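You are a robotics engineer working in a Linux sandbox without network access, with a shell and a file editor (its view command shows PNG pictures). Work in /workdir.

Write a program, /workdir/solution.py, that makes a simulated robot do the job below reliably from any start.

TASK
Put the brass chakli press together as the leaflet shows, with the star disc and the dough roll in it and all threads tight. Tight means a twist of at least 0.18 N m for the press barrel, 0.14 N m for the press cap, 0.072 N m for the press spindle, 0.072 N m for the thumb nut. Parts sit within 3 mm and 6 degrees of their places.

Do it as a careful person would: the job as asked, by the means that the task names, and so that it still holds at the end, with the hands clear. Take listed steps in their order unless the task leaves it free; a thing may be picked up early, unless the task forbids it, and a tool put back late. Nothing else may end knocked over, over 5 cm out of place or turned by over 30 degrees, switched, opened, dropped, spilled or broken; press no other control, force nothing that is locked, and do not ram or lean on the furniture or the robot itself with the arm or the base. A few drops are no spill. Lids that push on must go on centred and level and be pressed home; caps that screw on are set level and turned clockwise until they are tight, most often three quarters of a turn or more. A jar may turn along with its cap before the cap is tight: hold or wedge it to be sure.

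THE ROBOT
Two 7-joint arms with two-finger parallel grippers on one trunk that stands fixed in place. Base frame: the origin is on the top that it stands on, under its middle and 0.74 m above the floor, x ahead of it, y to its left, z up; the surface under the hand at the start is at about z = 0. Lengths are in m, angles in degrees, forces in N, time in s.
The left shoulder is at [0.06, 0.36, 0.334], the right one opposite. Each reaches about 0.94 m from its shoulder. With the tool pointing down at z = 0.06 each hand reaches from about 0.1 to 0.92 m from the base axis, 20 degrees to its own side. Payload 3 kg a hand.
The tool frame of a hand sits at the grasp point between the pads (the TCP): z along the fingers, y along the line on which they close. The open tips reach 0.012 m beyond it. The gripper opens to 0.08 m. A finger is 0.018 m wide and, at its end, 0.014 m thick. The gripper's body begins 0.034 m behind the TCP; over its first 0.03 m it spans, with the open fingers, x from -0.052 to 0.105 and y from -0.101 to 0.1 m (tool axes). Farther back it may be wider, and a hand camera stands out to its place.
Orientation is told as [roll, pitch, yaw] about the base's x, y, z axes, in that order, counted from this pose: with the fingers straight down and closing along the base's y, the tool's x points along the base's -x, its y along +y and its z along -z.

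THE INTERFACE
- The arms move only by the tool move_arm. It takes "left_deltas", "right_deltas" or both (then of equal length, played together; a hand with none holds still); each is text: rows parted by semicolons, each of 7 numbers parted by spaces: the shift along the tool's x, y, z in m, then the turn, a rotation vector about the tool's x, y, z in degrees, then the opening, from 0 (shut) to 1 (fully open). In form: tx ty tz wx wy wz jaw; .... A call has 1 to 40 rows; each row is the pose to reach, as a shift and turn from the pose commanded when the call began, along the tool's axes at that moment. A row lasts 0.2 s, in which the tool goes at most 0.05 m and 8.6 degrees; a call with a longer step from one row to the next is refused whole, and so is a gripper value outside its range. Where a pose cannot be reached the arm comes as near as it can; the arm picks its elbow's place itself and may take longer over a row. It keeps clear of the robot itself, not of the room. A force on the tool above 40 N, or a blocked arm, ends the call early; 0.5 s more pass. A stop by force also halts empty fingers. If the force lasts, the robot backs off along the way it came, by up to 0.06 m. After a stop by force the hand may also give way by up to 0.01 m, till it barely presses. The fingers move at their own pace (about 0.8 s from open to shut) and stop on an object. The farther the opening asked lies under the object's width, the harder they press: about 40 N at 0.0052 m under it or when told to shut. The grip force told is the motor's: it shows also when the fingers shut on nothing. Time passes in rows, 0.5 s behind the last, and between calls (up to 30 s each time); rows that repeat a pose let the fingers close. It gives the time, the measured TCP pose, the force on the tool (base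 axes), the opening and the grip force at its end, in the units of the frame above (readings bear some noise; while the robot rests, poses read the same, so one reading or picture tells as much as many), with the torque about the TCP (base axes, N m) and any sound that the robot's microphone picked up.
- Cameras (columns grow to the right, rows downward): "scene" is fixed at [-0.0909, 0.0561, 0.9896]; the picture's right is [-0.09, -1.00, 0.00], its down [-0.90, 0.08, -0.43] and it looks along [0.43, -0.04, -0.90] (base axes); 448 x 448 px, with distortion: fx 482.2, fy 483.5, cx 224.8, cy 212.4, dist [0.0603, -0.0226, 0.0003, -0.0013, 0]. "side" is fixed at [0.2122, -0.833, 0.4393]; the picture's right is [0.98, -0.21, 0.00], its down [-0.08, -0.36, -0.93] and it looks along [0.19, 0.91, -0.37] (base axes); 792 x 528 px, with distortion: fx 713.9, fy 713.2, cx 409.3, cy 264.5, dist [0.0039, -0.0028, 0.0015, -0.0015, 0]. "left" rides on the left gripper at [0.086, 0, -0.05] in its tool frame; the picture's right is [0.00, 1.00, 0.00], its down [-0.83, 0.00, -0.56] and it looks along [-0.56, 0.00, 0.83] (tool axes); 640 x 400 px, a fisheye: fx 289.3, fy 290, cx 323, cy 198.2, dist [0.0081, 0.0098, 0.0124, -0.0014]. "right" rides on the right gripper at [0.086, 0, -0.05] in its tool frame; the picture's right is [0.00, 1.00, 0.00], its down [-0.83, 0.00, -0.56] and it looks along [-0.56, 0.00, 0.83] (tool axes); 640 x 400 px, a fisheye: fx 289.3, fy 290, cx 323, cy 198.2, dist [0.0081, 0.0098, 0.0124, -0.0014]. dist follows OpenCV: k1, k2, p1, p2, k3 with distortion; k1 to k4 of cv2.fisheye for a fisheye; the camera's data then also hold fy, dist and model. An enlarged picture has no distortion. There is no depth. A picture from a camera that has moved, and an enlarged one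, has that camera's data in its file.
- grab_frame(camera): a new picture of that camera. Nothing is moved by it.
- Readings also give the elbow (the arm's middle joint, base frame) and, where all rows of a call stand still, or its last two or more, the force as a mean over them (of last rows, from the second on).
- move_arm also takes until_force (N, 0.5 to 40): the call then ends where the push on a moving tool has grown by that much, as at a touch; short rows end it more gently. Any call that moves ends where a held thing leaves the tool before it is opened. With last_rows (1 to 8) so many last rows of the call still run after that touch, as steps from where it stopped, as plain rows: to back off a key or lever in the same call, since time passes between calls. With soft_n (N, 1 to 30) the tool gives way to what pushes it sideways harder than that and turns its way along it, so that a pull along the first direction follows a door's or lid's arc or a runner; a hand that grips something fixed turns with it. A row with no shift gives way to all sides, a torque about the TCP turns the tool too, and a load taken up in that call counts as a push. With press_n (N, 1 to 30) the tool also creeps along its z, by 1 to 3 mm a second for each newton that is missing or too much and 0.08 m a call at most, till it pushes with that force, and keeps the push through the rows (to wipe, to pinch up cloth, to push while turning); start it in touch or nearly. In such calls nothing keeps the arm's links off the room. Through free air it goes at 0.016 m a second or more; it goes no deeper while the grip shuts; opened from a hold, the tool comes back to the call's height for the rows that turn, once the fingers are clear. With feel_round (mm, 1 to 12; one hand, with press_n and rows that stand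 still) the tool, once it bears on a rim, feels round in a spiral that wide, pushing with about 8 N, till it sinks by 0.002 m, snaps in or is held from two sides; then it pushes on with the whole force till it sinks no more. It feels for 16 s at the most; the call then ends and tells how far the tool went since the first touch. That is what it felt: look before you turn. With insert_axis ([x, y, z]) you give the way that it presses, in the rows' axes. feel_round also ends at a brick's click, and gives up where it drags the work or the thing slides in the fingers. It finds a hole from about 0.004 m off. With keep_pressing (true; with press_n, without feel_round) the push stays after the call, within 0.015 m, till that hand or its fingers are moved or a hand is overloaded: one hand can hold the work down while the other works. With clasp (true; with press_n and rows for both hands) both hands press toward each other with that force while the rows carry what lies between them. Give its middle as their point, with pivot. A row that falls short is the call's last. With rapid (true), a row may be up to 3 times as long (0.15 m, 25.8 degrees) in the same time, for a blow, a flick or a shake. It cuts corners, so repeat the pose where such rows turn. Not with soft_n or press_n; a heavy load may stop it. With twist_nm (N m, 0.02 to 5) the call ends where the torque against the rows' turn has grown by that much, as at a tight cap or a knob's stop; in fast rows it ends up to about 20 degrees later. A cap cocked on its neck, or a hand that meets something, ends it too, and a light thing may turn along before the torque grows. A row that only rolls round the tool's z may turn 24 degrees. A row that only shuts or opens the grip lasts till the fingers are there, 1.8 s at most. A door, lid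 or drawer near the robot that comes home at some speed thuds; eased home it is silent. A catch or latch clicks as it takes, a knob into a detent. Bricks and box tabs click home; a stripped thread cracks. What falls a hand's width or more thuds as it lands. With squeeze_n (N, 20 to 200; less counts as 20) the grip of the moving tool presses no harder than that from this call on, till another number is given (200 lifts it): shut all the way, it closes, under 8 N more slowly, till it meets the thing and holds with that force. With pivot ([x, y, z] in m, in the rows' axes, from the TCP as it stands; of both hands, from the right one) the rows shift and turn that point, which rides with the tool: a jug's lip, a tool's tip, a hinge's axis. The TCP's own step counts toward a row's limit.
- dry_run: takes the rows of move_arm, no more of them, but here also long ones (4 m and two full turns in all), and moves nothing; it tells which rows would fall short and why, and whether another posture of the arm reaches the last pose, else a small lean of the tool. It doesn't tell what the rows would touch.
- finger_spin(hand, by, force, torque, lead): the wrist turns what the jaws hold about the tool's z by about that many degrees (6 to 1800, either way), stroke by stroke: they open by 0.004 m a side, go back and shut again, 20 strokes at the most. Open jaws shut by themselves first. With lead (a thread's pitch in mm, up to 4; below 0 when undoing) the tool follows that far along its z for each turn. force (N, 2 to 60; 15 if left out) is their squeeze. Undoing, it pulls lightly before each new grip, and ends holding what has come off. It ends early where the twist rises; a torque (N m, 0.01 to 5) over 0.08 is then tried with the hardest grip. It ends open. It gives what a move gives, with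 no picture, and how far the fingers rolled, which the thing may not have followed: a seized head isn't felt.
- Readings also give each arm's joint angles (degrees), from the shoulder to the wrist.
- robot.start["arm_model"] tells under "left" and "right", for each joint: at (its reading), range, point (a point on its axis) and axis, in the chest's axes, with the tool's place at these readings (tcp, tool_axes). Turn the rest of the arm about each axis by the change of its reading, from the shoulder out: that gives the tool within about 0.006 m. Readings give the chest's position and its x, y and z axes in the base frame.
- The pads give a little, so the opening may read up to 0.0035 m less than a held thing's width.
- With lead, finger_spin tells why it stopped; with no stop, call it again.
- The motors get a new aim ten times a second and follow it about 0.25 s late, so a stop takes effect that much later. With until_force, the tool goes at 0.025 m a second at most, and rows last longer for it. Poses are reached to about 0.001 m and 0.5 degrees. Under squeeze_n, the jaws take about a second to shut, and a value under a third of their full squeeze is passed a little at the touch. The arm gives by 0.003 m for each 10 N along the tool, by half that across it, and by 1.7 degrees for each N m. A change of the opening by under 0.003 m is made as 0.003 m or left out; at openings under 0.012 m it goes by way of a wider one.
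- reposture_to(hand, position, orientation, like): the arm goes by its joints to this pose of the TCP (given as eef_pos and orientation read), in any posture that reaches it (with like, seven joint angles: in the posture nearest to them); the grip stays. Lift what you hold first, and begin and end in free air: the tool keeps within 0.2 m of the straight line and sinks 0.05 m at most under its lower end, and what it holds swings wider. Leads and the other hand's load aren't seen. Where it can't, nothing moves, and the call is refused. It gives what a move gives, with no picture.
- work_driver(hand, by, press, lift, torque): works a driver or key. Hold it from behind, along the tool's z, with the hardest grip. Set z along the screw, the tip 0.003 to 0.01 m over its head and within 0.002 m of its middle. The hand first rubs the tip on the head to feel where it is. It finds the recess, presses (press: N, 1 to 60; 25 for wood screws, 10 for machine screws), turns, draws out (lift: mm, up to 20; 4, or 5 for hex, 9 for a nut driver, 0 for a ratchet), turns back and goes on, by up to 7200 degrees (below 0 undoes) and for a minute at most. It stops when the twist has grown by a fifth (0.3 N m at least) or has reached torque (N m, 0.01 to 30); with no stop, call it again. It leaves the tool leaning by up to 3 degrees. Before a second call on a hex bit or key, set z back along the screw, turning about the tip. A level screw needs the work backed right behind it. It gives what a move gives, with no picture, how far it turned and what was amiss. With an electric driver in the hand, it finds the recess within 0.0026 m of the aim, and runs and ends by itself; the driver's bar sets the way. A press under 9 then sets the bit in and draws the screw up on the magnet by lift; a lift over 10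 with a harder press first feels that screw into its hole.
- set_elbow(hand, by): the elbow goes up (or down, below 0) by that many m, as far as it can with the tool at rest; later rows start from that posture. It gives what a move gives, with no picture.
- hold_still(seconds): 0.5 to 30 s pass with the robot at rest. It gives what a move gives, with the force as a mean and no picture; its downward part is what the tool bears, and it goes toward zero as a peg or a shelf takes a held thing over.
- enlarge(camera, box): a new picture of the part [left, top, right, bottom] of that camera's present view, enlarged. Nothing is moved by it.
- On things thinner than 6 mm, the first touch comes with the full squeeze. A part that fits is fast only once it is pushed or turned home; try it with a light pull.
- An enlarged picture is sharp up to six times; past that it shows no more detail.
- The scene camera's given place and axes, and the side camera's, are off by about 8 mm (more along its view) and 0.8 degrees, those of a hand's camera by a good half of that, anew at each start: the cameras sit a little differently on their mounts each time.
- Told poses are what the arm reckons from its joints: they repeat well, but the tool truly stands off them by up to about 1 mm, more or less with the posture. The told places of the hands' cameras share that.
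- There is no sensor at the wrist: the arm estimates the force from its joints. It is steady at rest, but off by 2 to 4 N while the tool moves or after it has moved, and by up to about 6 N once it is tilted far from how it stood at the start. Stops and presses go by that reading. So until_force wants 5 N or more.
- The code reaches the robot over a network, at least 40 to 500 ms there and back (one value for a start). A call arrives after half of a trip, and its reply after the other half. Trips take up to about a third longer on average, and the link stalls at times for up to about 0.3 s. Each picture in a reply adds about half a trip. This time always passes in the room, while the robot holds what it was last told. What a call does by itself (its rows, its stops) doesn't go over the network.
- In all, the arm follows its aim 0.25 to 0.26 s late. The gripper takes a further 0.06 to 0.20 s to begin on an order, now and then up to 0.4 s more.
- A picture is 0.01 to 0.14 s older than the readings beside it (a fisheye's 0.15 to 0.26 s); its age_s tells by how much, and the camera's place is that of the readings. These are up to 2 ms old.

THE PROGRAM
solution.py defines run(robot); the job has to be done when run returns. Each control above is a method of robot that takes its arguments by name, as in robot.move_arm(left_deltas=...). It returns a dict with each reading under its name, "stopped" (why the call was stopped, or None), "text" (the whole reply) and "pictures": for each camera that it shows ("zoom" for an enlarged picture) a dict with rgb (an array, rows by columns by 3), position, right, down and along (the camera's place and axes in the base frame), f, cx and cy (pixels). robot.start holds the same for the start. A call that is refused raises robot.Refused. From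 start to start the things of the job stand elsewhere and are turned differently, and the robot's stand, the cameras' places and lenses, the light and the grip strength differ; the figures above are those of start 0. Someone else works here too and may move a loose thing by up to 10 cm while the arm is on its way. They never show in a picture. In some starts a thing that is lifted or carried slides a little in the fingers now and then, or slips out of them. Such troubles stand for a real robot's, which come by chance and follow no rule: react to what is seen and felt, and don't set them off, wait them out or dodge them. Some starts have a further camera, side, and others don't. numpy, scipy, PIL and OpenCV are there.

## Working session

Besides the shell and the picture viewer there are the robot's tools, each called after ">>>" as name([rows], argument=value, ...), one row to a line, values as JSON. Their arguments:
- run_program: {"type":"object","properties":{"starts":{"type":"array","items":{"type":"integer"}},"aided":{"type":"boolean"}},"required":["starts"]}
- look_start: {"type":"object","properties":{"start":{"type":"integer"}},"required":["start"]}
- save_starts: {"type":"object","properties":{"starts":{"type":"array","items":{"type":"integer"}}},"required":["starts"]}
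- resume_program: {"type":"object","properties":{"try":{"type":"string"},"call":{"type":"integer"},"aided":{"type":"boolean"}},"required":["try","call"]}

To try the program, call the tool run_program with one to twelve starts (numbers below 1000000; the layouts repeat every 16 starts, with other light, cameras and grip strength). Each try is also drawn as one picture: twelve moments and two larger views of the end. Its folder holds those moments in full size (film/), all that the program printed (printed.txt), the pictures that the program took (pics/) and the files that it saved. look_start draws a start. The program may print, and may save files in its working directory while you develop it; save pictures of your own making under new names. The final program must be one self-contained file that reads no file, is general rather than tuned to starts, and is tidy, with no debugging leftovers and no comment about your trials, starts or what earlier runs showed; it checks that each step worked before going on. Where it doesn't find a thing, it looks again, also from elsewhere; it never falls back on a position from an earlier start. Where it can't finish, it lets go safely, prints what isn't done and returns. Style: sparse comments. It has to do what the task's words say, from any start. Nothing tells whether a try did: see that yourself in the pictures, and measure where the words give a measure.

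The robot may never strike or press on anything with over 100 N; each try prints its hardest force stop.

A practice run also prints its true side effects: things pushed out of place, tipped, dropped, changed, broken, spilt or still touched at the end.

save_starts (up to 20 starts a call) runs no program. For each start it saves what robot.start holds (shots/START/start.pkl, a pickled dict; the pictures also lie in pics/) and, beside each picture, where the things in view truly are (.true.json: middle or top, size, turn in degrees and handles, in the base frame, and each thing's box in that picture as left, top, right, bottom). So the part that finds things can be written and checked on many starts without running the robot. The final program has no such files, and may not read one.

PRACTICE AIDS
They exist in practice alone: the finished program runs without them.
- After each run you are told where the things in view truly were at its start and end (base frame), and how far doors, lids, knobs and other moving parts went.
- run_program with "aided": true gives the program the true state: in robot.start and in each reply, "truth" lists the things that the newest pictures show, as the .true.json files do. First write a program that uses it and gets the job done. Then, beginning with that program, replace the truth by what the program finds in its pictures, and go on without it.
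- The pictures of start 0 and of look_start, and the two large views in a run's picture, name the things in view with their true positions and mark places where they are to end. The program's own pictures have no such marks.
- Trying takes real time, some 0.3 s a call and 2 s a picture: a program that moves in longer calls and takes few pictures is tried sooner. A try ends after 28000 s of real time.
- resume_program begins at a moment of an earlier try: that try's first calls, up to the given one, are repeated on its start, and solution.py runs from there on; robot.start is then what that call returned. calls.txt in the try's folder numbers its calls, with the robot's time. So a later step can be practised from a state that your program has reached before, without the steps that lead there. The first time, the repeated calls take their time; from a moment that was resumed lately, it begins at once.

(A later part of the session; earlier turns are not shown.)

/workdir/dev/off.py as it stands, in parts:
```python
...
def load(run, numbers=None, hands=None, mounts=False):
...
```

>>> run_program(starts=[11,12,13,14,15,9,1,0], aided=true)

```text
start 11: the program ran to its end; ended at 1004 s after 578 calls; force stops 0; side effects: none; picture: runs/060_start11/film.png
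truly, at the start (base frame, m): press ring middle [0.235, -0.02, 0.007], turned -90.0 degrees; star disc middle [0.315, 0.195, 0.023], turned -90.0 degrees; dough roll middle [0.237, 0.372, 0.02], turned 12.0 degrees; press piston middle [0.139, 0.222, 0.023], turned -35.0 degrees; press crank middle [0.251, -0.318, 0.03], turned -50.0 degrees; press barrel middle [0.404, -0.268, 0.025], turned -1.0 degrees; press cap middle [0.154, -0.234, 0.022], turned 151.0 degrees; press spindle middle [0.31, -0.3, 0.059], turned 90.0 degrees; thumb nut middle [0.158, -0.167, 0.017], turned 31.0 degrees; chakli press leaflet middle [0.525, -0.074, 0.133], turned -92.0 degrees; sieve disc middle [0.315, 0.125, 0.023], turned -90.0 degrees; white crank board middle [0.255, -0.235, 0.022], turned -90.0 degrees; ribbon disc middle [0.315, 0.265, 0.023], turned -90.0 degrees; white disc board middle [0.255, 0.195, 0.011], turned -90.0 degrees
truly, at the end (base frame, m): press ring middle [0.233, -0.016, 0.007], turned -119.0 degrees; star disc middle [0.234, -0.016, 0.004], turned 123.0 degrees; dough roll middle [0.233, -0.016, 0.03], turned 37.0 degrees; press piston middle [0.233, -0.017, 0.072], turned -39.0 degrees; press crank middle [0.251, -0.318, 0.03], turned -50.0 degrees; press barrel middle [0.233, -0.016, 0.05], turned -145.0 degrees; press cap middle [0.233, -0.016, 0.098], turned 57.0 degrees; press spindle middle [0.31, -0.3, 0.059], turned 90.0 degrees; thumb nut middle [0.158, -0.167, 0.017], turned 31.0 degrees; sieve disc middle [0.315, 0.125, 0.023], turned -90.0 degrees; white disc board middle [0.255, 0.195, 0.011], turned -90.0 degrees; white crank board middle [0.255, -0.235, 0.022], turned -90.0 degrees; chakli press leaflet middle [0.529, -0.069, 0.133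], turned -91.0 degrees; ribbon disc middle [0.315, 0.265, 0.023], turned -90.0 degrees
G 33 33 F [-0.8  0.2 -5.5] [ 0.2  3.4 -1. ] before 2/-12 -0.02,0.35
stop at 19 7/-1 -0.15,0.24
21:0.31,-0.30 24:0.50,-0.50 [7/1] 26:0.59,-0.72 30:0.85,-0.78 [10/1] 34:0.45,-0.77 37:0.62,-0.70 [11/1] 41:0.06,-0.17 44:0.07,0.10 [11/0] 45:0.72,-0.71 48:1.02,-0.90 [12/0] 52:0.27,-0.19 54:0.78,-0.81 [12/0] 58:0.86,-0.91 60:0.86,-1.00 [12/1] 64:0.63,-0.78 66:0.73,-0.87 [12/1]
end 13/0 [0.234, -0.016, 0.007] 0
dropped from 0.06 13/0 [0.233, -0.016, 0.007] 0

start 12: the program ran to its end; ended at 697 s after 459 calls; force stops 0; side effects: none; picture: runs/060_start12/film.png
truly, at the start (base frame, m): press ring middle [0.285, 0.03, 0.007], turned -90.0 degrees; star disc middle [0.365, 0.245, 0.023], turned -90.0 degrees; dough roll middle [0.279, 0.235, 0.033], turned 11.0 degrees; press piston middle [0.229, 0.332, 0.025], turned -54.0 degrees; press crank middle [0.401, -0.197, 0.03], turned 25.0 degrees; press barrel middle [0.387, -0.121, 0.033], turned 62.0 degrees; press cap middle [0.245, -0.13, 0.022], turned 158.0 degrees; press spindle middle [0.36, -0.25, 0.059], turned 90.0 degrees; thumb nut middle [0.228, -0.23, 0.017], turned -64.0 degrees; chakli press leaflet middle [0.581, 0.002, 0.133], turned -91.0 degrees; sieve disc middle [0.365, 0.175, 0.023], turned -90.0 degrees; white crank board middle [0.305, -0.185, 0.022], turned -90.0 degrees; ribbon disc middle [0.365, 0.315, 0.023], turned -90.0 degrees; white disc board middle [0.305, 0.245, 0.011], turned -90.0 degrees
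truly, at the end (base frame, m): press ring middle [0.283, 0.031, 0.007], turned -121.0 degrees; star disc middle [0.284, 0.031, 0.004], turned 116.0 degrees; dough roll middle [0.284, 0.03, 0.03], turned 31.0 degrees; press piston middle [0.284, 0.031, 0.072], turned -2.0 degrees; press crank middle [0.401, -0.197, 0.03], turned 25.0 degrees; press barrel middle [0.283, 0.031, 0.05], turned 26.0 degrees; press cap middle [0.283, 0.031, 0.098], turned 86.0 degrees; press spindle middle [0.36, -0.25, 0.059], turned 90.0 degrees; thumb nut middle [0.228, -0.23, 0.017], turned -64.0 degrees; sieve disc middle [0.365, 0.175, 0.023], turned -90.0 degrees; white disc board middle [0.305, 0.245, 0.011], turned -90.0 degrees; white crank board middle [0.305, -0.185, 0.022], turned -90.0 degrees; chakli press leaflet middle [0.581, 0.002, 0.133], turned -91.0 degrees; ribbon disc middle [0.365, 0.315, 0.023], turned -90.0 degrees
G 45 45 F [-0.4  1.6 -6.6] [ 0.2 -0.1 -2.6] before 3/-9 0.02,0.52
stop at 13 6/0 -0.03,0.56
15:0.40,0.09 18:0.23,0.12 [7/1] 21:0.62,-0.19 24:0.78,-0.13 [10/0] 27:0.57,-0.06 30:0.55,-0.02 [10/0] 33:0.22,0.37 36:0.25,0.29 [10/0] 39:0.17,0.33 42:0.21,0.37 [11/0] 45:0.15,0.39 48:0.68,-0.02 [10/0] 50:0.84,-0.09 53:0.59,-0.22 [11/0] 56:0.82,-0.10 59:0.49,0.05 [11/0]
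end 11/0 [0.284, 0.031, 0.007] 0
dropped from 0.16 11/0 [0.283, 0.031, 0.007] 0

start 13: the program ran to its end; ended at 819 s after 517 calls; force stops 0; side effects: none; picture: runs/060_start13/film.png
truly, at the start (base frame, m): press ring middle [0.285, 0.03, 0.007], turned -90.0 degrees; star disc middle [0.365, 0.245, 0.023], turned -90.0 degrees; dough roll middle [0.255, 0.19, 0.033], turned -90.0 degrees; press piston middle [0.226, 0.339, 0.025], turned 167.0 degrees; press crank middle [0.331, -0.285, 0.03], turned 6.0 degrees; press barrel middle [0.377, -0.064, 0.033], turned 62.0 degrees; press cap middle [0.237, -0.122, 0.022], turned -155.0 degrees; press spindle middle [0.383, -0.239, 0.059], turned 90.0 degrees; thumb nut middle [0.316, -0.312, 0.009], turned -175.0 degrees; chakli press leaflet middle [0.567, 0.012, 0.133], turned -87.0 degrees; white crank board middle [0.328, -0.173, 0.022], turned -90.0 degrees; sieve disc middle [0.365, 0.175, 0.023], turned -90.0 degrees; ribbon disc middle [0.365, 0.315, 0.023], turned -90.0 degrees
truly, at the end (base frame, m): press ring middle [0.283, 0.033, 0.007], turned -67.0 degrees; star disc middle [0.284, 0.033, 0.004], turned 171.0 degrees; dough roll middle [0.283, 0.033, 0.03], turned -19.0 degrees; press piston middle [0.284, 0.034, 0.071], turned -121.0 degrees; press crank middle [0.331, -0.285, 0.03], turned 6.0 degrees; press barrel middle [0.283, 0.033, 0.05], turned -172.0 degrees; press cap middle [0.283, 0.033, 0.098], turned 170.0 degrees; press spindle middle [0.383, -0.239, 0.059], turned 90.0 degrees; thumb nut middle [0.316, -0.312, 0.009], turned -175.0 degrees; sieve disc middle [0.365, 0.175, 0.023], turned -90.0 degrees; chakli press leaflet middle [0.567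, 0.012, 0.133], turned -87.0 degrees; white disc board middle [0.305, 0.245, 0.011], turned -90.0 degrees; white crank board middle [0.328, -0.173, 0.022], turned -90.0 degrees; ribbon disc middle [0.365, 0.315, 0.023], turned -90.0 degrees
Setback: reposture_to was refused: it found no way there; nothing moved.
G 37 36 F [ 0.   0.  -9.7] [ 1.4  0.9 -1.1] before 6/-11 -0.05,-0.22
stop at 4 3/-6 -0.27,-0.01
5:0.12,-0.29 9:0.08,-0.32 [7/-4] 12:0.24,-0.35 14:0.37,-0.42 [9/0] 17:0.40,-0.56 21:0.56,-0.66 [13/0] 24:0.57,-0.66 27:0.45,-0.66 [13/0] 29:0.53,-0.86 32:0.81,-1.04 [17/0] 35:1.30,-1.29 39:1.01,-0.84 [19/0] 42:1.06,-0.93 45:0.77,-0.82 [20/0] 48:0.79,-0.88 51:0.68,-0.69 [20/1]
end 20/0 [0.282, 0.032, 0.007] 0
dropped from 0.16 21/0 [0.283, 0.033, 0.007] 0

start 14: the program ran to its end; ended at 742 s after 433 calls; force stops 0; side effects: none; picture: runs/060_start14/film.png
truly, at the start (base frame, m): press ring middle [0.285, -0.07, 0.007], turned -90.0 degrees; star disc middle [0.365, 0.145, 0.023], turned -90.0 degrees; dough roll middle [0.27, 0.313, 0.025], turned -158.0 degrees; press piston middle [0.287, 0.217, 0.025], turned -64.0 degrees; press crank middle [0.256, -0.366, 0.03], turned -23.0 degrees; press barrel middle [0.373, -0.194, 0.033], turned 17.0 degrees; press cap middle [0.268, -0.187, 0.022], turned -111.0 degrees; press spindle middle [0.36, -0.349, 0.059], turned 90.0 degrees; thumb nut middle [0.409, -0.327, 0.017], turned -123.0 degrees; chakli press leaflet middle [0.558, -0.115, 0.133], turned -94.0 degrees; sieve disc middle [0.365, 0.075, 0.023], turned -90.0 degrees; ribbon disc middle [0.365, 0.215, 0.023], turned -90.0 degrees; white disc board middle [0.305, 0.145, 0.011], turned -90.0 degrees; white crank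 board middle [0.305, -0.284, 0.022], turned -90.0 degrees
truly, at the end (base frame, m): press ring middle [0.285, -0.069, 0.007], turned -107.0 degrees; star disc middle [0.284, -0.068, 0.004], turned 109.0 degrees; dough roll middle [0.284, -0.068, 0.03], turned -130.0 degrees; press piston middle [0.285, -0.07, 0.071], turned -36.0 degrees; press crank middle [0.256, -0.366, 0.03], turned -23.0 degrees; press barrel middle [0.285, -0.069, 0.05], turned 5.0 degrees; press cap middle [0.285, -0.069, 0.098], turned -171.0 degrees; press spindle middle [0.36, -0.349, 0.059], turned 90.0 degrees; thumb nut middle [0.409, -0.327, 0.017], turned -123.0 degrees; sieve disc middle [0.365, 0.075, 0.023], turned -90.0 degrees; white disc board middle [0.305, 0.145, 0.011], turned -90.0 degrees; white crank board middle [0.305, -0.284, 0.022], turned -90.0 degrees; chakli press leaflet middle [0.558, -0.115, 0.133], turned -94.0 degrees; ribbon disc middle [0.365, 0.215, 0.023], turned -90.0 degrees
G 21 21 F [-0.9  1.7 -5.3] [-5.2 -2.4  1.1] before 5/-15 -0.16,-0.46
stop at 21 10/0 -0.30,-0.22
23:0.05,-0.53 27:0.00,-0.43 [9/0] 30:0.05,-0.47 32:0.31,-0.80 [11/0] 35:0.47,-0.94 39:0.22,-0.78 [13/1] 42:0.13,-0.93 45:0.18,-1.23 [14/0] 47:0.33,-1.07 50:0.28,-1.02 [15/0] 54:0.27,-1.02 56:0.32,-1.04 [15/0] 60:0.27,-0.83 63:0.24,-0.64 [15/0] 66:-0.05,-0.46 69:0.08,-0.69 [15/0]
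end 15/0 [0.284, -0.068, 0.007] 0
dropped from 0.06 15/0 [0.285, -0.069, 0.007] 0

start 15: the program ran to its end; ended at 924 s after 509 calls; force stops 0; side effects: none; picture: runs/060_start15/film.png
truly, at the start (base frame, m): press ring middle [0.285, 0.03, 0.007], turned -90.0 degrees; star disc middle [0.365, 0.245, 0.023], turned -90.0 degrees; dough roll middle [0.289, 0.276, 0.033], turned -126.0 degrees; press piston middle [0.258, 0.35, 0.025], turned 113.0 degrees; press crank middle [0.284, -0.261, 0.03], turned -104.0 degrees; press barrel middle [0.389, -0.196, 0.033], turned 29.0 degrees; press cap middle [0.212, -0.132, 0.022], turned 146.0 degrees; press spindle middle [0.36, -0.25, 0.059], turned 90.0 degrees; thumb nut middle [0.293, -0.125, 0.017], turned 106.0 degrees; chakli press leaflet middle [0.537, 0.094, 0.133], turned -91.0 degrees; white crank board middle [0.305, -0.185, 0.022], turned -90.0 degrees; sieve disc middle [0.365, 0.175, 0.023], turned -90.0 degrees; ribbon disc middle [0.365, 0.315, 0.023], turned -90.0 degrees; white disc board middle [0.305, 0.245, 0.011], turned -90.0 degrees; checked cloth middle [0.521, 0.495, 0.018], its own corners [[0.556, 0.396, 0.001], [0.459, 0.438, 0.001], [0.415, 0.445, 0.002], [0.58, 0.636, 0.004]], 29% lying open
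truly, at the end (base frame, m): press ring middle [0.287, 0.034, 0.007], turned -124.0 degrees; star disc middle [0.289, 0.034, 0.004], turned 113.0 degrees; dough roll middle [0.287, 0.035, 0.03], turned -109.0 degrees; press piston middle [0.288, 0.034, 0.071], turned 118.0 degrees; press crank middle [0.284, -0.261, 0.03], turned -104.0 degrees; press barrel middle [0.287, 0.034, 0.05], turned 92.0 degrees; press cap middle [0.287, 0.034, 0.098], turned 83.0 degrees; press spindle middle [0.36, -0.25, 0.059], turned 90.0 degrees; thumb nut middle [0.293, -0.125, 0.017], turned 106.0 degrees; sieve disc middle [0.365, 0.175, 0.023], turned -90.0 degrees; chakli press leaflet middle [0.537, 0.094, 0.133], turned -91.0 degrees; white disc board middle [0.305, 0.245, 0.011], turned -90.0 degrees; white crank board middle [0.305, -0.185, 0.022], turned -90.0 degrees; ribbon disc middle [0.365, 0.315, 0.023], turned -90.0 degrees
Setback: the barrel is not where it was.
Setback: the dough roll slipped in the hand.
G 37 37 F [-0.7  3.5 -6.5] [-1.2 -1.8  1.5] before 6/-10 -0.10,-0.42
stop at 10 6/-1 -0.15,-0.10
12:0.31,-0.68 15:0.45,-0.78 [10/-1] 18:0.62,-0.93 21:0.64,-1.11 [13/-1] 24:0.64,-1.10 26:0.49,-0.81 [14/0] 30:0.69,-1.15 33:0.60,-1.04 [15/0] 36:0.24,-0.47 39:0.39,-0.38 [16/-1] 42:0.11,-0.29 45:0.07,-0.28 [15/0] 48:0.51,-0.80 51:0.43,-0.89 [16/-1] 54:0.52,-0.83 57:0.52,-0.86 [16/-1]
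end 17/-1 [0.287, 0.033, 0.007] 0
dropped from 0.06 17/-1 [0.287, 0.034, 0.007] 0

start 9: the program ran to its end; ended at 705 s after 465 calls; force stops 0; side effects: none; picture: runs/060_start9/film.png
truly, at the start (base frame, m): press ring middle [0.285, 0.03, 0.007], turned -90.0 degrees; star disc middle [0.365, 0.245, 0.023], turned -90.0 degrees; dough roll middle [0.212, 0.251, 0.033], turned 168.0 degrees; press piston middle [0.284, 0.273, 0.025], turned -36.0 degrees; press crank middle [0.306, -0.337, 0.01], turned -173.0 degrees; press barrel middle [0.4, -0.101, 0.033], turned -60.0 degrees; press cap middle [0.232, -0.165, 0.022], turned -161.0 degrees; press spindle middle [0.36, -0.25, 0.059], turned 90.0 degrees; thumb nut middle [0.436, -0.169, 0.011], turned 97.0 degrees; chakli press leaflet middle [0.569, 0.067, 0.133], turned -91.0 degrees; sieve disc middle [0.365, 0.175, 0.023], turned -90.0 degrees; white crank board middle [0.305, -0.185, 0.022], turned -90.0 degrees; ribbon disc middle [0.365, 0.315, 0.023], turned -90.0 degrees; white disc board middle [0.305, 0.245, 0.011], turned -90.0 degrees; checked cloth middle [0.521, 0.495, 0.018], its own corners [[0.556, 0.396, 0.001], [0.459, 0.438, 0.001], [0.415, 0.445, 0.002], [0.58, 0.636, 0.004]], 29% lying open
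truly, at the end (base frame, m): press ring middle [0.283, 0.035, 0.007], turned -130.0 degrees; star disc middle [0.283, 0.034, 0.004], turned -129.0 degrees; dough roll middle [0.285, 0.036, 0.03], turned 162.0 degrees; press piston middle [0.283, 0.036, 0.071], turned -28.0 degrees; press crank middle [0.306, -0.337, 0.01], turned -173.0 degrees; press barrel middle [0.283, 0.035, 0.05], turned 145.0 degrees; press cap middle [0.283, 0.035, 0.098], turned 91.0 degrees; press spindle middle [0.36, -0.25, 0.059], turned 90.0 degrees; thumb nut middle [0.436, -0.169, 0.011], turned 97.0 degrees; sieve disc middle [0.365, 0.175, 0.023], turned -90.0 degrees; white disc board middle [0.305, 0.245, 0.011], turned -90.0 degrees; white crank board middle [0.305, -0.185, 0.022], turned -90.0 degrees; chakli press leaflet middle [0.569, 0.067, 0.133], turned -91.0 degrees; ribbon disc middle [0.365, 0.315, 0.023], turned -90.0 degrees
Setback: the star disc slipped out of the hand.
Setback: the cap slipped out of the hand.
G 25 25 F [-1.5 -0.9 -6.9] [-0.9 -3.2 -1.7] before 10/-1 -0.18,-0.12
stop at 2 12/-3 -0.29,0.21
4:0.16,-0.20 7:0.43,-0.49 [12/-1] 10:0.52,-0.45 13:0.59,-0.60 [13/-1] 17:0.34,-0.23 19:0.27,-0.35 [13/0] 22:0.76,-0.64 25:0.62,-0.61 [15/-1] 28:0.55,-0.62 31:0.62,-0.57 [16/-1] 34:0.41,-0.36 37:0.61,-0.51 [17/-1] 40:0.44,-0.54 43:0.33,-0.59 [17/-1] 47:0.18,-0.46 49:0.64,-0.73 [17/-1]
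end 17/-1 [0.285, 0.035, 0.007] 0
dropped from 0.06 17/-1 [0.283, 0.035, 0.007] 0

start 1: the program ran to its end; ended at 756 s after 495 calls; force stops 0; side effects: none; picture: runs/060_start1/film.png
truly, at the start (base frame, m): press ring middle [0.285, 0.13, 0.007], turned -90.0 degrees; star disc middle [0.365, 0.345, 0.023], turned -90.0 degrees; dough roll middle [0.249, 0.357, 0.033], turned -167.0 degrees; press piston middle [0.29, 0.432, 0.025], turned 76.0 degrees; press crank middle [0.227, -0.101, 0.03], turned 18.0 degrees; press barrel middle [0.338, -0.219, 0.03], turned -123.0 degrees; press cap middle [0.238, 0.006, 0.022], turned -133.0 degrees; press spindle middle [0.36, -0.15, 0.059], turned 90.0 degrees; thumb nut middle [0.282, -0.212, 0.009], turned 71.0 degrees; chakli press leaflet middle [0.552, 0.065, 0.133], turned -88.0 degrees; sieve disc middle [0.365, 0.275, 0.023], turned -90.0 degrees; ribbon disc middle [0.365, 0.415, 0.023], turned -90.0 degrees; white crank board middle [0.305, -0.085, 0.022], turned -90.0 degrees; white disc board middle [0.305, 0.345, 0.011], turned -90.0 degrees; checked cloth middle [0.521, 0.595, 0.018], its own corners [[0.556, 0.496, 0.001], [0.459, 0.538, 0.001], [0.415, 0.545, 0.002], [0.58, 0.735, 0.004]], 29% lying open
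truly, at the end (base frame, m): press ring middle [0.286, 0.135, 0.007], turned -124.0 degrees; star disc middle [0.287, 0.135, 0.004], turned 117.0 degrees; dough roll middle [0.286, 0.136, 0.03], turned 175.0 degrees; press piston middle [0.286, 0.136, 0.072], turned 101.0 degrees; press crank middle [0.227, -0.101, 0.03], turned 18.0 degrees; press barrel middle [0.286, 0.135, 0.05], turned 30.0 degrees; press cap middle [0.286, 0.135, 0.098], turned 112.0 degrees; press spindle middle [0.36, -0.15, 0.059], turned 90.0 degrees; thumb nut middle [0.282, -0.212, 0.009], turned 71.0 degrees; sieve disc middle [0.365, 0.275, 0.023], turned -90.0 degrees; chakli press leaflet middle [0.552, 0.065, 0.133], turned -88.0 degrees; white disc board middle [0.305, 0.345, 0.011], turned -90.0 degrees; white crank board middle [0.305, -0.085, 0.022], turned -90.0 degrees; ribbon disc middle [0.365, 0.415, 0.023], turned -90.0 degrees
Setback: the piston slipped out of the hand.
G 43 43 F [-1.  -2.1 -6. ] [ 0.9  0.8 -4.3] before 2/-7 -0.14,-0.11
stop at 6 4/-3 -0.19,0.17
8:0.20,-0.29 12:0.20,-0.38 [5/0] 14:0.50,-0.63 18:0.76,-0.84 [9/0] 20:1.13,-1.09 23:1.33,-1.41 [14/0] 26:1.84,-1.70 30:0.99,-1.10 [17/0] 33:1.04,-1.12 36:0.77,-0.92 [18/0] 39:0.73,-0.91 42:0.65,-0.67 [18/0] 46:0.32,-0.27 48:0.42,-0.49 [18/0] 50:0.83,-1.00 52:1.12,-1.29 [18/0]
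end 18/0 [0.287, 0.135, 0.007] 0
dropped from 0.16 17/0 [0.286, 0.135, 0.007] 0

start 0: the program ran to its end; ended at 747 s after 457 calls; force stops 0; side effects: none; picture: runs/060_start0/film.png
truly, at the start (base frame, m): press ring middle [0.235, 0.03, 0.007], turned -90.0 degrees; star disc middle [0.315, 0.245, 0.023], turned -90.0 degrees; dough roll middle [0.247, 0.306, 0.033], turned 145.0 degrees; press piston middle [0.161, 0.252, 0.025], turned -11.0 degrees; press crank middle [0.167, -0.167, 0.03], turned -45.0 degrees; press barrel middle [0.331, -0.097, 0.033], turned -56.0 degrees; press cap middle [0.335, -0.295, 0.019], turned -16.0 degrees; press spindle middle [0.286, -0.245, 0.059], turned 74.0 degrees; thumb nut middle [0.269, -0.284, 0.017], turned 121.0 degrees; chakli press leaflet middle [0.521, 0.031, 0.133], turned -89.0 degrees; sieve disc middle [0.315, 0.175, 0.023], turned -90.0 degrees; ribbon disc middle [0.315, 0.315, 0.023], turned -90.0 degrees; white crank board middle [0.251, -0.168, 0.022], turned -106.0 degrees; white disc board middle [0.255, 0.245, 0.011], turned -90.0 degrees
truly, at the end (base frame, m): press ring middle [0.263, 0.05, 0.029], turned -60.0 degrees; star disc middle [0.261, 0.047, 0.028], turned 121.0 degrees; dough roll middle [0.283, 0.061, 0.026], turned 121.0 degrees; press piston middle [0.324, 0.085, 0.02], turned -95.0 degrees; press crank middle [0.167, -0.167, 0.03], turned -45.0 degrees; press barrel middle [0.3, 0.072, 0.029], turned 121.0 degrees; press cap middle [0.342, 0.097, 0.029], turned -59.0 degrees; press spindle middle [0.286, -0.245, 0.059], turned 74.0 degrees; thumb nut middle [0.269, -0.284, 0.017], turned 121.0 degrees; sieve disc middle [0.315, 0.175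, 0.023], turned -90.0 degrees; white crank board middle [0.251, -0.168, 0.022], turned -106.0 degrees; white disc board middle [0.255, 0.245, 0.011], turned -90.0 degrees; chakli press leaflet middle [0.521, 0.031, 0.133], turned -89.0 degrees; ribbon disc middle [0.315, 0.315, 0.023], turned -90.0 degrees
G 40 39 F [-0.9 -0.9 -5.5] [ 4.2  0.3 -0.8] before 3/-6 0.19,0.11
stop at 12 5/1 0.24,-0.18
13:0.56,-0.52 17:0.89,-0.75 [9/0] 20:0.97,-0.80 22:1.28,-1.03 [12/0] 26:1.20,-0.92 29:1.18,-0.93 [14/0] 32:0.93,-0.79 36:0.74,-0.57 [14/0] 39:0.67,-0.65 42:0.37,-0.27 [14/1] 45:0.50,-0.24 46:1.05,-0.70 [14/1] 49:1.68,-1.26 53:1.22,-0.84 [15/1] 56:1.00,-0.74 59:1.06,-0.75 [15/0]
end 15/0 [0.224, 0.032, 0.054] 1
dropped from 0.06 130/-5 [0.263, 0.05, 0.029] 90
```

```bash
cd /workdir; sed -n '/>> lock/,$p' runs/060_start0/log.txt | grep -v "grab_frame" | grep -v "2 rows to 0 0 0 0 0 3 " | cut -c1-230; grep -h "thud\|crack\|click" runs/060_*/log.txt | cut -c1-60,150-400 | head
```

```text
>> lock left
   #384 move_arm 1 rows to 0 0 0 0 0 0 1  -> l t656.8 p[0.2362, 0.0291, 0.1822] o[0.1, 0.0, 140.2] F[0.2, 0.0, 0.4] Tz-0.21 gap0.0796 g0.1 q[57, -14, 6, 160, 3, 34, -160]  
>> wind_for left  
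   #385 reposture_to   -> l t661.9 p[0.2361, 0.0294, 0.1818] o[0.2, -0.2, -45.3] F[0.2, 0.4, 0.0] Tz-0.28 gap0.0796 g0.1 q[54, -14, 9, 160, 4, 34, 14]  
<< wind_for 0.0s 
   #386 move_arm 9 rows to -0 -0.0003 0.0428 0.2 0.2 0 1 {'until_force': 8.0} -> l t664.4 p[0.2357, 0.029, 0.1393] o[-0.2, 0.3, -44.8] F[0.2, 0.6, 1.1] Tz-0.31 gap0.0796 g0.2 q[53, -6, 9, 161, 3, 26, 15]  
   #387 move_arm 4 rows to -0.0002 0.0003 0.0063 -0.2 -0.3 0.5 1 {'until_force': 8.0} -> l t665.9 p[0.2359, 0.0292, 0.1326] o[0.2, -0.1, -45.4] F[0.8, -1.0, 1.5] Tz-0.31 gap0.0796 g0.1 q[53, -5, 10, 161, 2, 24, 16]  
   #388 move_arm 2 rows to -0.0002 0.0001 0.0026 0.2 0.1 -0.1 1 {'until_force': 8.0} -> l t667.1 p[0.2367, 0.0287, 0.1305] o[-0.2, 0.2, -45.4] F[0.2, -0.6, 1.2] Tz-0.32 gap0.0796 g0.1 q[53, -5, 9, 161, 2, 24, 15]  
   #389 move_arm 7 rows to 0.0004 -0 0.0315 -0.2 -0.2 0 1 {'until_force': 8.0} -> l t669.2 p[0.2362, 0.0291, 0.0992] o[-0.2, -0.2, -45.4] F[0.8, 1.4, 1.0] Tz-0.33 gap0.0796 g0.0 q[52, 2, 9, 161, 0, 17, 17]  
   #390 move_arm 4 rows to 0.0001 -0 0.0062 -0.2 0.2 -0 1 {'until_force': 8.0} -> l t670.8 p[0.2362, 0.0293, 0.093] o[0.2, 0.1, -45.4] F[-0.7, 0.9, 0.9] Tz-0.33 gap0.0796 g0.0 q[52, 3, 9, 160, -2, 17, 18]  
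   #391 move_arm 3 rows to -0.0001 -0.0002 0.003 0.2 -0.1 -0 1 {'until_force': 8.0} -> l t672.1 p[0.2361, 0.0293, 0.0895] o[-0.2, -0.2, -45.5] F[0.0, 0.0, 0.5] Tz-0.39 gap0.0796 g0.0 q[52, 4, 9, 161, -2, 15, 18]  
>> raised left
<< raised 0.0s 
   #392 move_arm 1 rows to 0 0 0 0 0 0 0  -> l t674.0 p[0.2362, 0.0294, 0.0895] o[-0.2, -0.2, -45.4] F[0.1, 0.1, 0.6] Tz-0.40 gap0.0574 g39.6 q[52, 4, 9, 161, -2, 15, 18]  
   #393 move_arm 3 rows to -0 -0.0002 -0.012 0 0 0.1 0  -> l t675.3 p[0.2356, 0.0295, 0.1019] o[-0.2, -0.2, -45.4] F[0.5, 0.3, -5.6] Tz-0.24 gap0.0574 g40.3 q[52, 1, 10, 161, 0, 18, 17]  
   #394 move_arm 10 rows to -0.001 -0.0003 -0.1476 0 0 0.1 0  -> l t678.0 p[0.2359, 0.0288, 0.2499] o[-0.3, -0.2, -45.4] F[-1.1, -1.4, -5.6] Tz-0.11 gap0.0574 g39.6 q[56, -24, 7, 156, 4, 47, 14]  
>> ring_held right
<< ring_held 0.0s 
>> ways_to_ring right 
<< ways_to_ring 0.2s 
   #395 move_arm 1 rows to 0 0 0 0 0 0 1  -> r t679.7 p[0.2616, -0.2864, 0.6723] o[0.1, -0.1, 64.9] F[1.2, -1.1, -1.9] Tz0.06 gap0.0800 g0.1 q[20, -45, 0, 105, 0, 120, -45]  
   #396 reposture_to   -> r t683.3 p[0.2972, -0.0221, 0.1731] o[-0.1, -84.5, 140.2] F[3.9, -1.9, 0.5] Tz-0.31 gap0.0800 g0.0 q[4, 23, 23, 137, 62, 86, -157]  
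   #397 reposture_to   -> r t684.5 p[0.236, 0.0291, 0.1654] o[0.2, -84.4, 139.9] F[4.3, 0.4, -0.8] Tz-0.48 gap0.0800 g0.0 q[9, 23, 29, 141, 71, 80, -159]  
   #398 move_arm 1 rows to 0 0 0 0 0 0 0  -> r t686.3 p[0.2358, 0.0289, 0.1653] o[0.5, -84.4, 139.7] F[4.2, 0.2, -0.7] Tz-0.48 gap0.0569 g40.2 q[9, 23, 29, 141, 71, 80, -159]  
   #399 hold_still  {'seconds': 0.5} -> l t687.5 p[0.2361, 0.0286, 0.2493] o[-0.2, -0.2, -45.5] F[-0.9, -0.9, -5.5] Tz-0.19 gap0.0574 g40.3 q[56, -24, 7, 156, 4, 47, 14]  
   #402 move_arm 1 rows to 0 0 0 0 0 0 0 {'squeeze_n': 20} -> l t689.7 p[0.2361, 0.0287, 0.2493] o[-0.2, -0.2, -45.5] F[-1.0, -1.0, -5.6] Tz-0.18 gap0.0574 g19.5 q[56, -24, 7, 156, 4, 47, 14]  
>> wring left
   #403 move_arm 40 rows to 0 0 0 0 0 120 0 {'twist_nm': 0.3} -> l t692.1 p[0.2359, 0.0289, 0.2494] o[-0.1, 0.0, -57.0] F[-0.8, -0.6, -5.4] Tz-0.24 gap0.0574 g20.0 q[57, -24, 5, 156, 3, 47, 3] STOP in row 5 (left hand): the torque
<< wring 0.0s 
   #438 move_arm 1 rows to 0 0 0 0 0 0 1  -> r t718.3 p[0.2363, 0.0287, 0.1654] o[0.2, -84.5, 139.7] F[3.9, -1.0, -0.7] Tz-0.23 gap0.0800 g0.0 q[9, 23, 29, 141, 71, 80, -159]  
   #439 reposture_to   -> r t719.5 p[0.2973, -0.0222, 0.1728] o[0.5, -84.4, 139.3] F[1.4, 0.9, 0.4] Tz-0.13 gap0.0800 g0.0 q[3, 23, 24, 137, 62, 86, -157]  
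   #440 reposture_to   -> r t723.0 p[0.261, -0.2869, 0.6723] o[-0.2, 0.1, 65.1] F[1.2, 0.0, -0.7] Tz0.10 gap0.0800 g0.1 q[20, -45, 0, 105, 0, 120, -45]  
   #441 move_arm 10 rows to 0.0001 -0.0003 0.1403 0 -0.1 0 0  -> l t725.8 p[0.2356, 0.0286, 0.1096] o[0.1, 0.0, -104.7] F[-0.1, 0.5, -6.0] Tz-0.23 gap0.0576 g21.1 q[64, 0, -2, 161, 0, 20, -42]  
   #442 move_arm 3 rows to 0.0004 0.0001 0.0111 0.1 0 0 0 {'until_force': 8.0} -> l t727.1 p[0.2356, 0.0289, 0.0982] o[0.0, 0.1, -104.7] F[-1.0, -0.3, -5.8] Tz-0.34 gap0.0576 g21.3 q[64, 2, -2, 161, 0, 17, -42]  
   #443 move_arm 3 rows to 0.0003 0.0003 0.0057 0 -0.1 0 0 {'until_force': 8.0} -> l t728.5 p[0.2359, 0.0296, 0.0926] o[0.0, 0.1, -104.7] F[0.0, -0.6, -5.8] Tz-0.29 gap0.0576 g20.9 q[64, 3, -2, 161, 0, 16, -43]  
   #444 move_arm 3 rows to -0.0002 0.0003 0.0031 0 -0.1 0 0 {'until_force': 8.0} -> l t729.8 p[0.2359, 0.0297, 0.0901] o[0.1, -0.4, -104.7] F[-0.1, -0.1, -3.4] Tz-0.30 gap0.0576 g20.7 q[64, 4, -1, 161, 1, 15, -44]  
   #445 move_arm 1 rows to 0 0 0 0 0 0 1  -> l t731.1 p[0.2368, 0.0289, 0.0898] o[-0.1, -0.4, -104.6] F[1.4, 1.4, 2.8] Tz-0.27 gap0.0795 g0.1 q[63, 4, -1, 160, 2, 16, -44]  
   #446 move_arm 4 rows to 0 0 -0.05 0 0 0 1  -> l t732.6 p[0.2363, 0.0298, 0.1378] o[0.2, -0.4, -104.6] F[0.9, 0.1, -7.2] Tz-0.01 gap0.0796 g0.1 q[63, -6, -1, 161, 0, 25, -43]  
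<< lock 0.9s 
   #449 move_arm 8 rows to -0.0003 -0.0001 0.0388 0.2 0.4 0 1 {'until_force': 8.0} -> l t735.7 p[0.2366, 0.0291, 0.0986] o[-0.3, 0.0, -104.7] F[-0.9, 0.7, -5.0] Tz-0.39 gap0.0796 g0.1 q[63, 2, -1, 160, 1, 18, -43]  
   #450 move_arm 3 rows to -0.0001 -0.0003 0.0056 -0.3 -0 -0.1 1 {'until_force': 8.0} -> l t737.0 p[0.2358, 0.0295, 0.0927] o[-0.3, 0.0, -104.7] F[-1.0, 0.7, -5.8] Tz-0.26 gap0.0796 g0.0 q[63, 3, -1, 160, 1, 17, -43]  
   #451 move_arm 2 rows to -0.0003 0.0004 0.0027 -0.3 -0 -0.1 1 {'until_force': 8.0} -> l t738.2 p[0.2359, 0.0291, 0.0909] o[0.3, 0.1, -104.1] F[-0.3, 0.9, -5.5] Tz-0.35 gap0.0796 g0.3 q[63, 4, -1, 161, -1, 16, -41]  
   #452 move_arm 1 rows to 0 0 0 0 0 0 0  -> l t740.3 p[0.236, 0.0284, 0.0923] o[0.1, -0.2, -104.2] F[-2.7, -0.5, -0.1] Tz-0.27 gap0.0574 g18.3 q[63, 3, -1, 161, 0, 16, -42]  
   #453 move_arm 4 rows to -0.0002 0.0001 -0.06 0 0 0 0  -> l t741.9 p[0.2355, 0.0288, 0.1528] o[0.2, -0.1, -104.2] F[1.5, 0.1, -7.3] Tz-0.27 gap0.0574 g18.5 q[62, -9, 0, 161, 0, 28, -42]  
   #454 move_arm 1 rows to 0 0 0 0 0 0 0.78  -> l t743.0 p[0.2357, 0.0286, 0.1527] o[0.2, -0.2, -104.2] F[0.9, -0.5, -1.1] Tz-0.24 gap0.0624 g0.1 q[62, -9, 0, 161, 0, 28, -42]  
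   #455 hold_still  {'seconds': 2} -> l t745.7 p[0.2356, 0.0287, 0.1526] o[0.2, -0.1, -104.2] F[0.9, -0.5, -1.0] Tz-0.24 gap0.0624 g0.0 q[62, -9, 0, 161, 0, 28, -42]  
   #492 move_arm 1 rows to 0 0 0 0 0 0 0.78  -> r t753.2 p[0 5, 9, 125, -1, 50, -52]  {'heard': 'thud'}
   #456 move_arm 1 rows to 0 0 0 0 0 0 0.78  -> l t693.9 p[021, 20, 152, 10, 48, -45]  {'heard': 'thud'}
   #514 move_arm 1 rows to 0 0 0 0 0 0 0.78  -> l t815.5 p[0 -20, 6, 153, 3, 47, -35]  {'heard': 'thud'}
```

```bash
cd /workdir && python3 - <<'E'
import pickle,glob
last=None
for f in sorted(glob.glob('runs/060_start11/v*.pkl')):
    d=pickle.load(open(f,'rb')); t=d['truth'].get('chakli press leaflet')
    if t and t['centre']!=last: print(f,d['call'],t['centre'],t['yaw']); last=t['centre']
E
grep -h "CHECKPOINT" runs/060_start11/log.txt; grep -m3 -B3 "REFUSED" runs/060_start13/log.txt | cut -c1-260
```

```text
runs/060_start11/v001.pkl 7 [0.525, -0.074, 0.133] -92.0
runs/060_start11/v036.pkl 131 [0.529, -0.069, 0.133] -91.0
CHECKPOINT known call 66 t 113.0
CHECKPOINT star call 109 t 179.3
CHECKPOINT barrel call 230 t 406.6
CHECKPOINT dough call 338 t 592.3
CHECKPOINT piston call 413 t 720.3
CHECKPOINT cap call 505 t 907.6
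<< back_off 0.0s 
>> examine left cap
   #384 reposture_to   -> l t635.6 p[0.2834, 0.0354, 0.2491] o[-0.1, 0.6, 99.2] F[-0.4, 0.0, -1.6] Tz-0.02 gap0.0594 g0.1 q[-56, 50, 113, 150, -50, 65, -168]  
   #385 reposture_to REFUSED reposture_to was refused: it found no way there; nothing moved like [ -42.  -14.   81.  167.  -70.   28. -125.] now l t635.6 p[0.2834, 0.0354, 0.2491] o[-0.1, 0.6, 99.2] F[-0.4, 0.0, -1.6] Tz-0.02 gap0.0594 g0.1 q[-56, 50, 113, 150
   #386 reposture_to   -> l t637.4 p[0.2964, 0.1122, 0.1144] o[-19.7, -9.8, 115.1] F[-1.1, -1.2, 0.0] Tz-0.02 gap0.0594 g0.0 q[-48, 20, 96, 158, -62, 49, -145]  
   #387 reposture_to REFUSED reposture_to was refused: it found no way there; nothing moved like [ -42.  -14.   81.  167.  -70.   28. -125.] now l t637.4 p[0.2964, 0.1122, 0.1144] o[-19.7, -9.8, 115.1] F[-1.1, -1.2, 0.0] Tz-0.02 gap0.0594 g0.0 q[-48, 20, 96, 1
   #388 reposture_to REFUSED reposture_to was refused: it found no way there; nothing moved like [ -45.    3.   89.  163.  -66.   39. -135.] now l t637.4 p[0.2964, 0.1122, 0.1144] o[-19.7, -9.8, 115.1] F[-1.1, -1.2, 0.0] Tz-0.02 gap0.0594 g0.0 q[-48, 20, 96, 1
```

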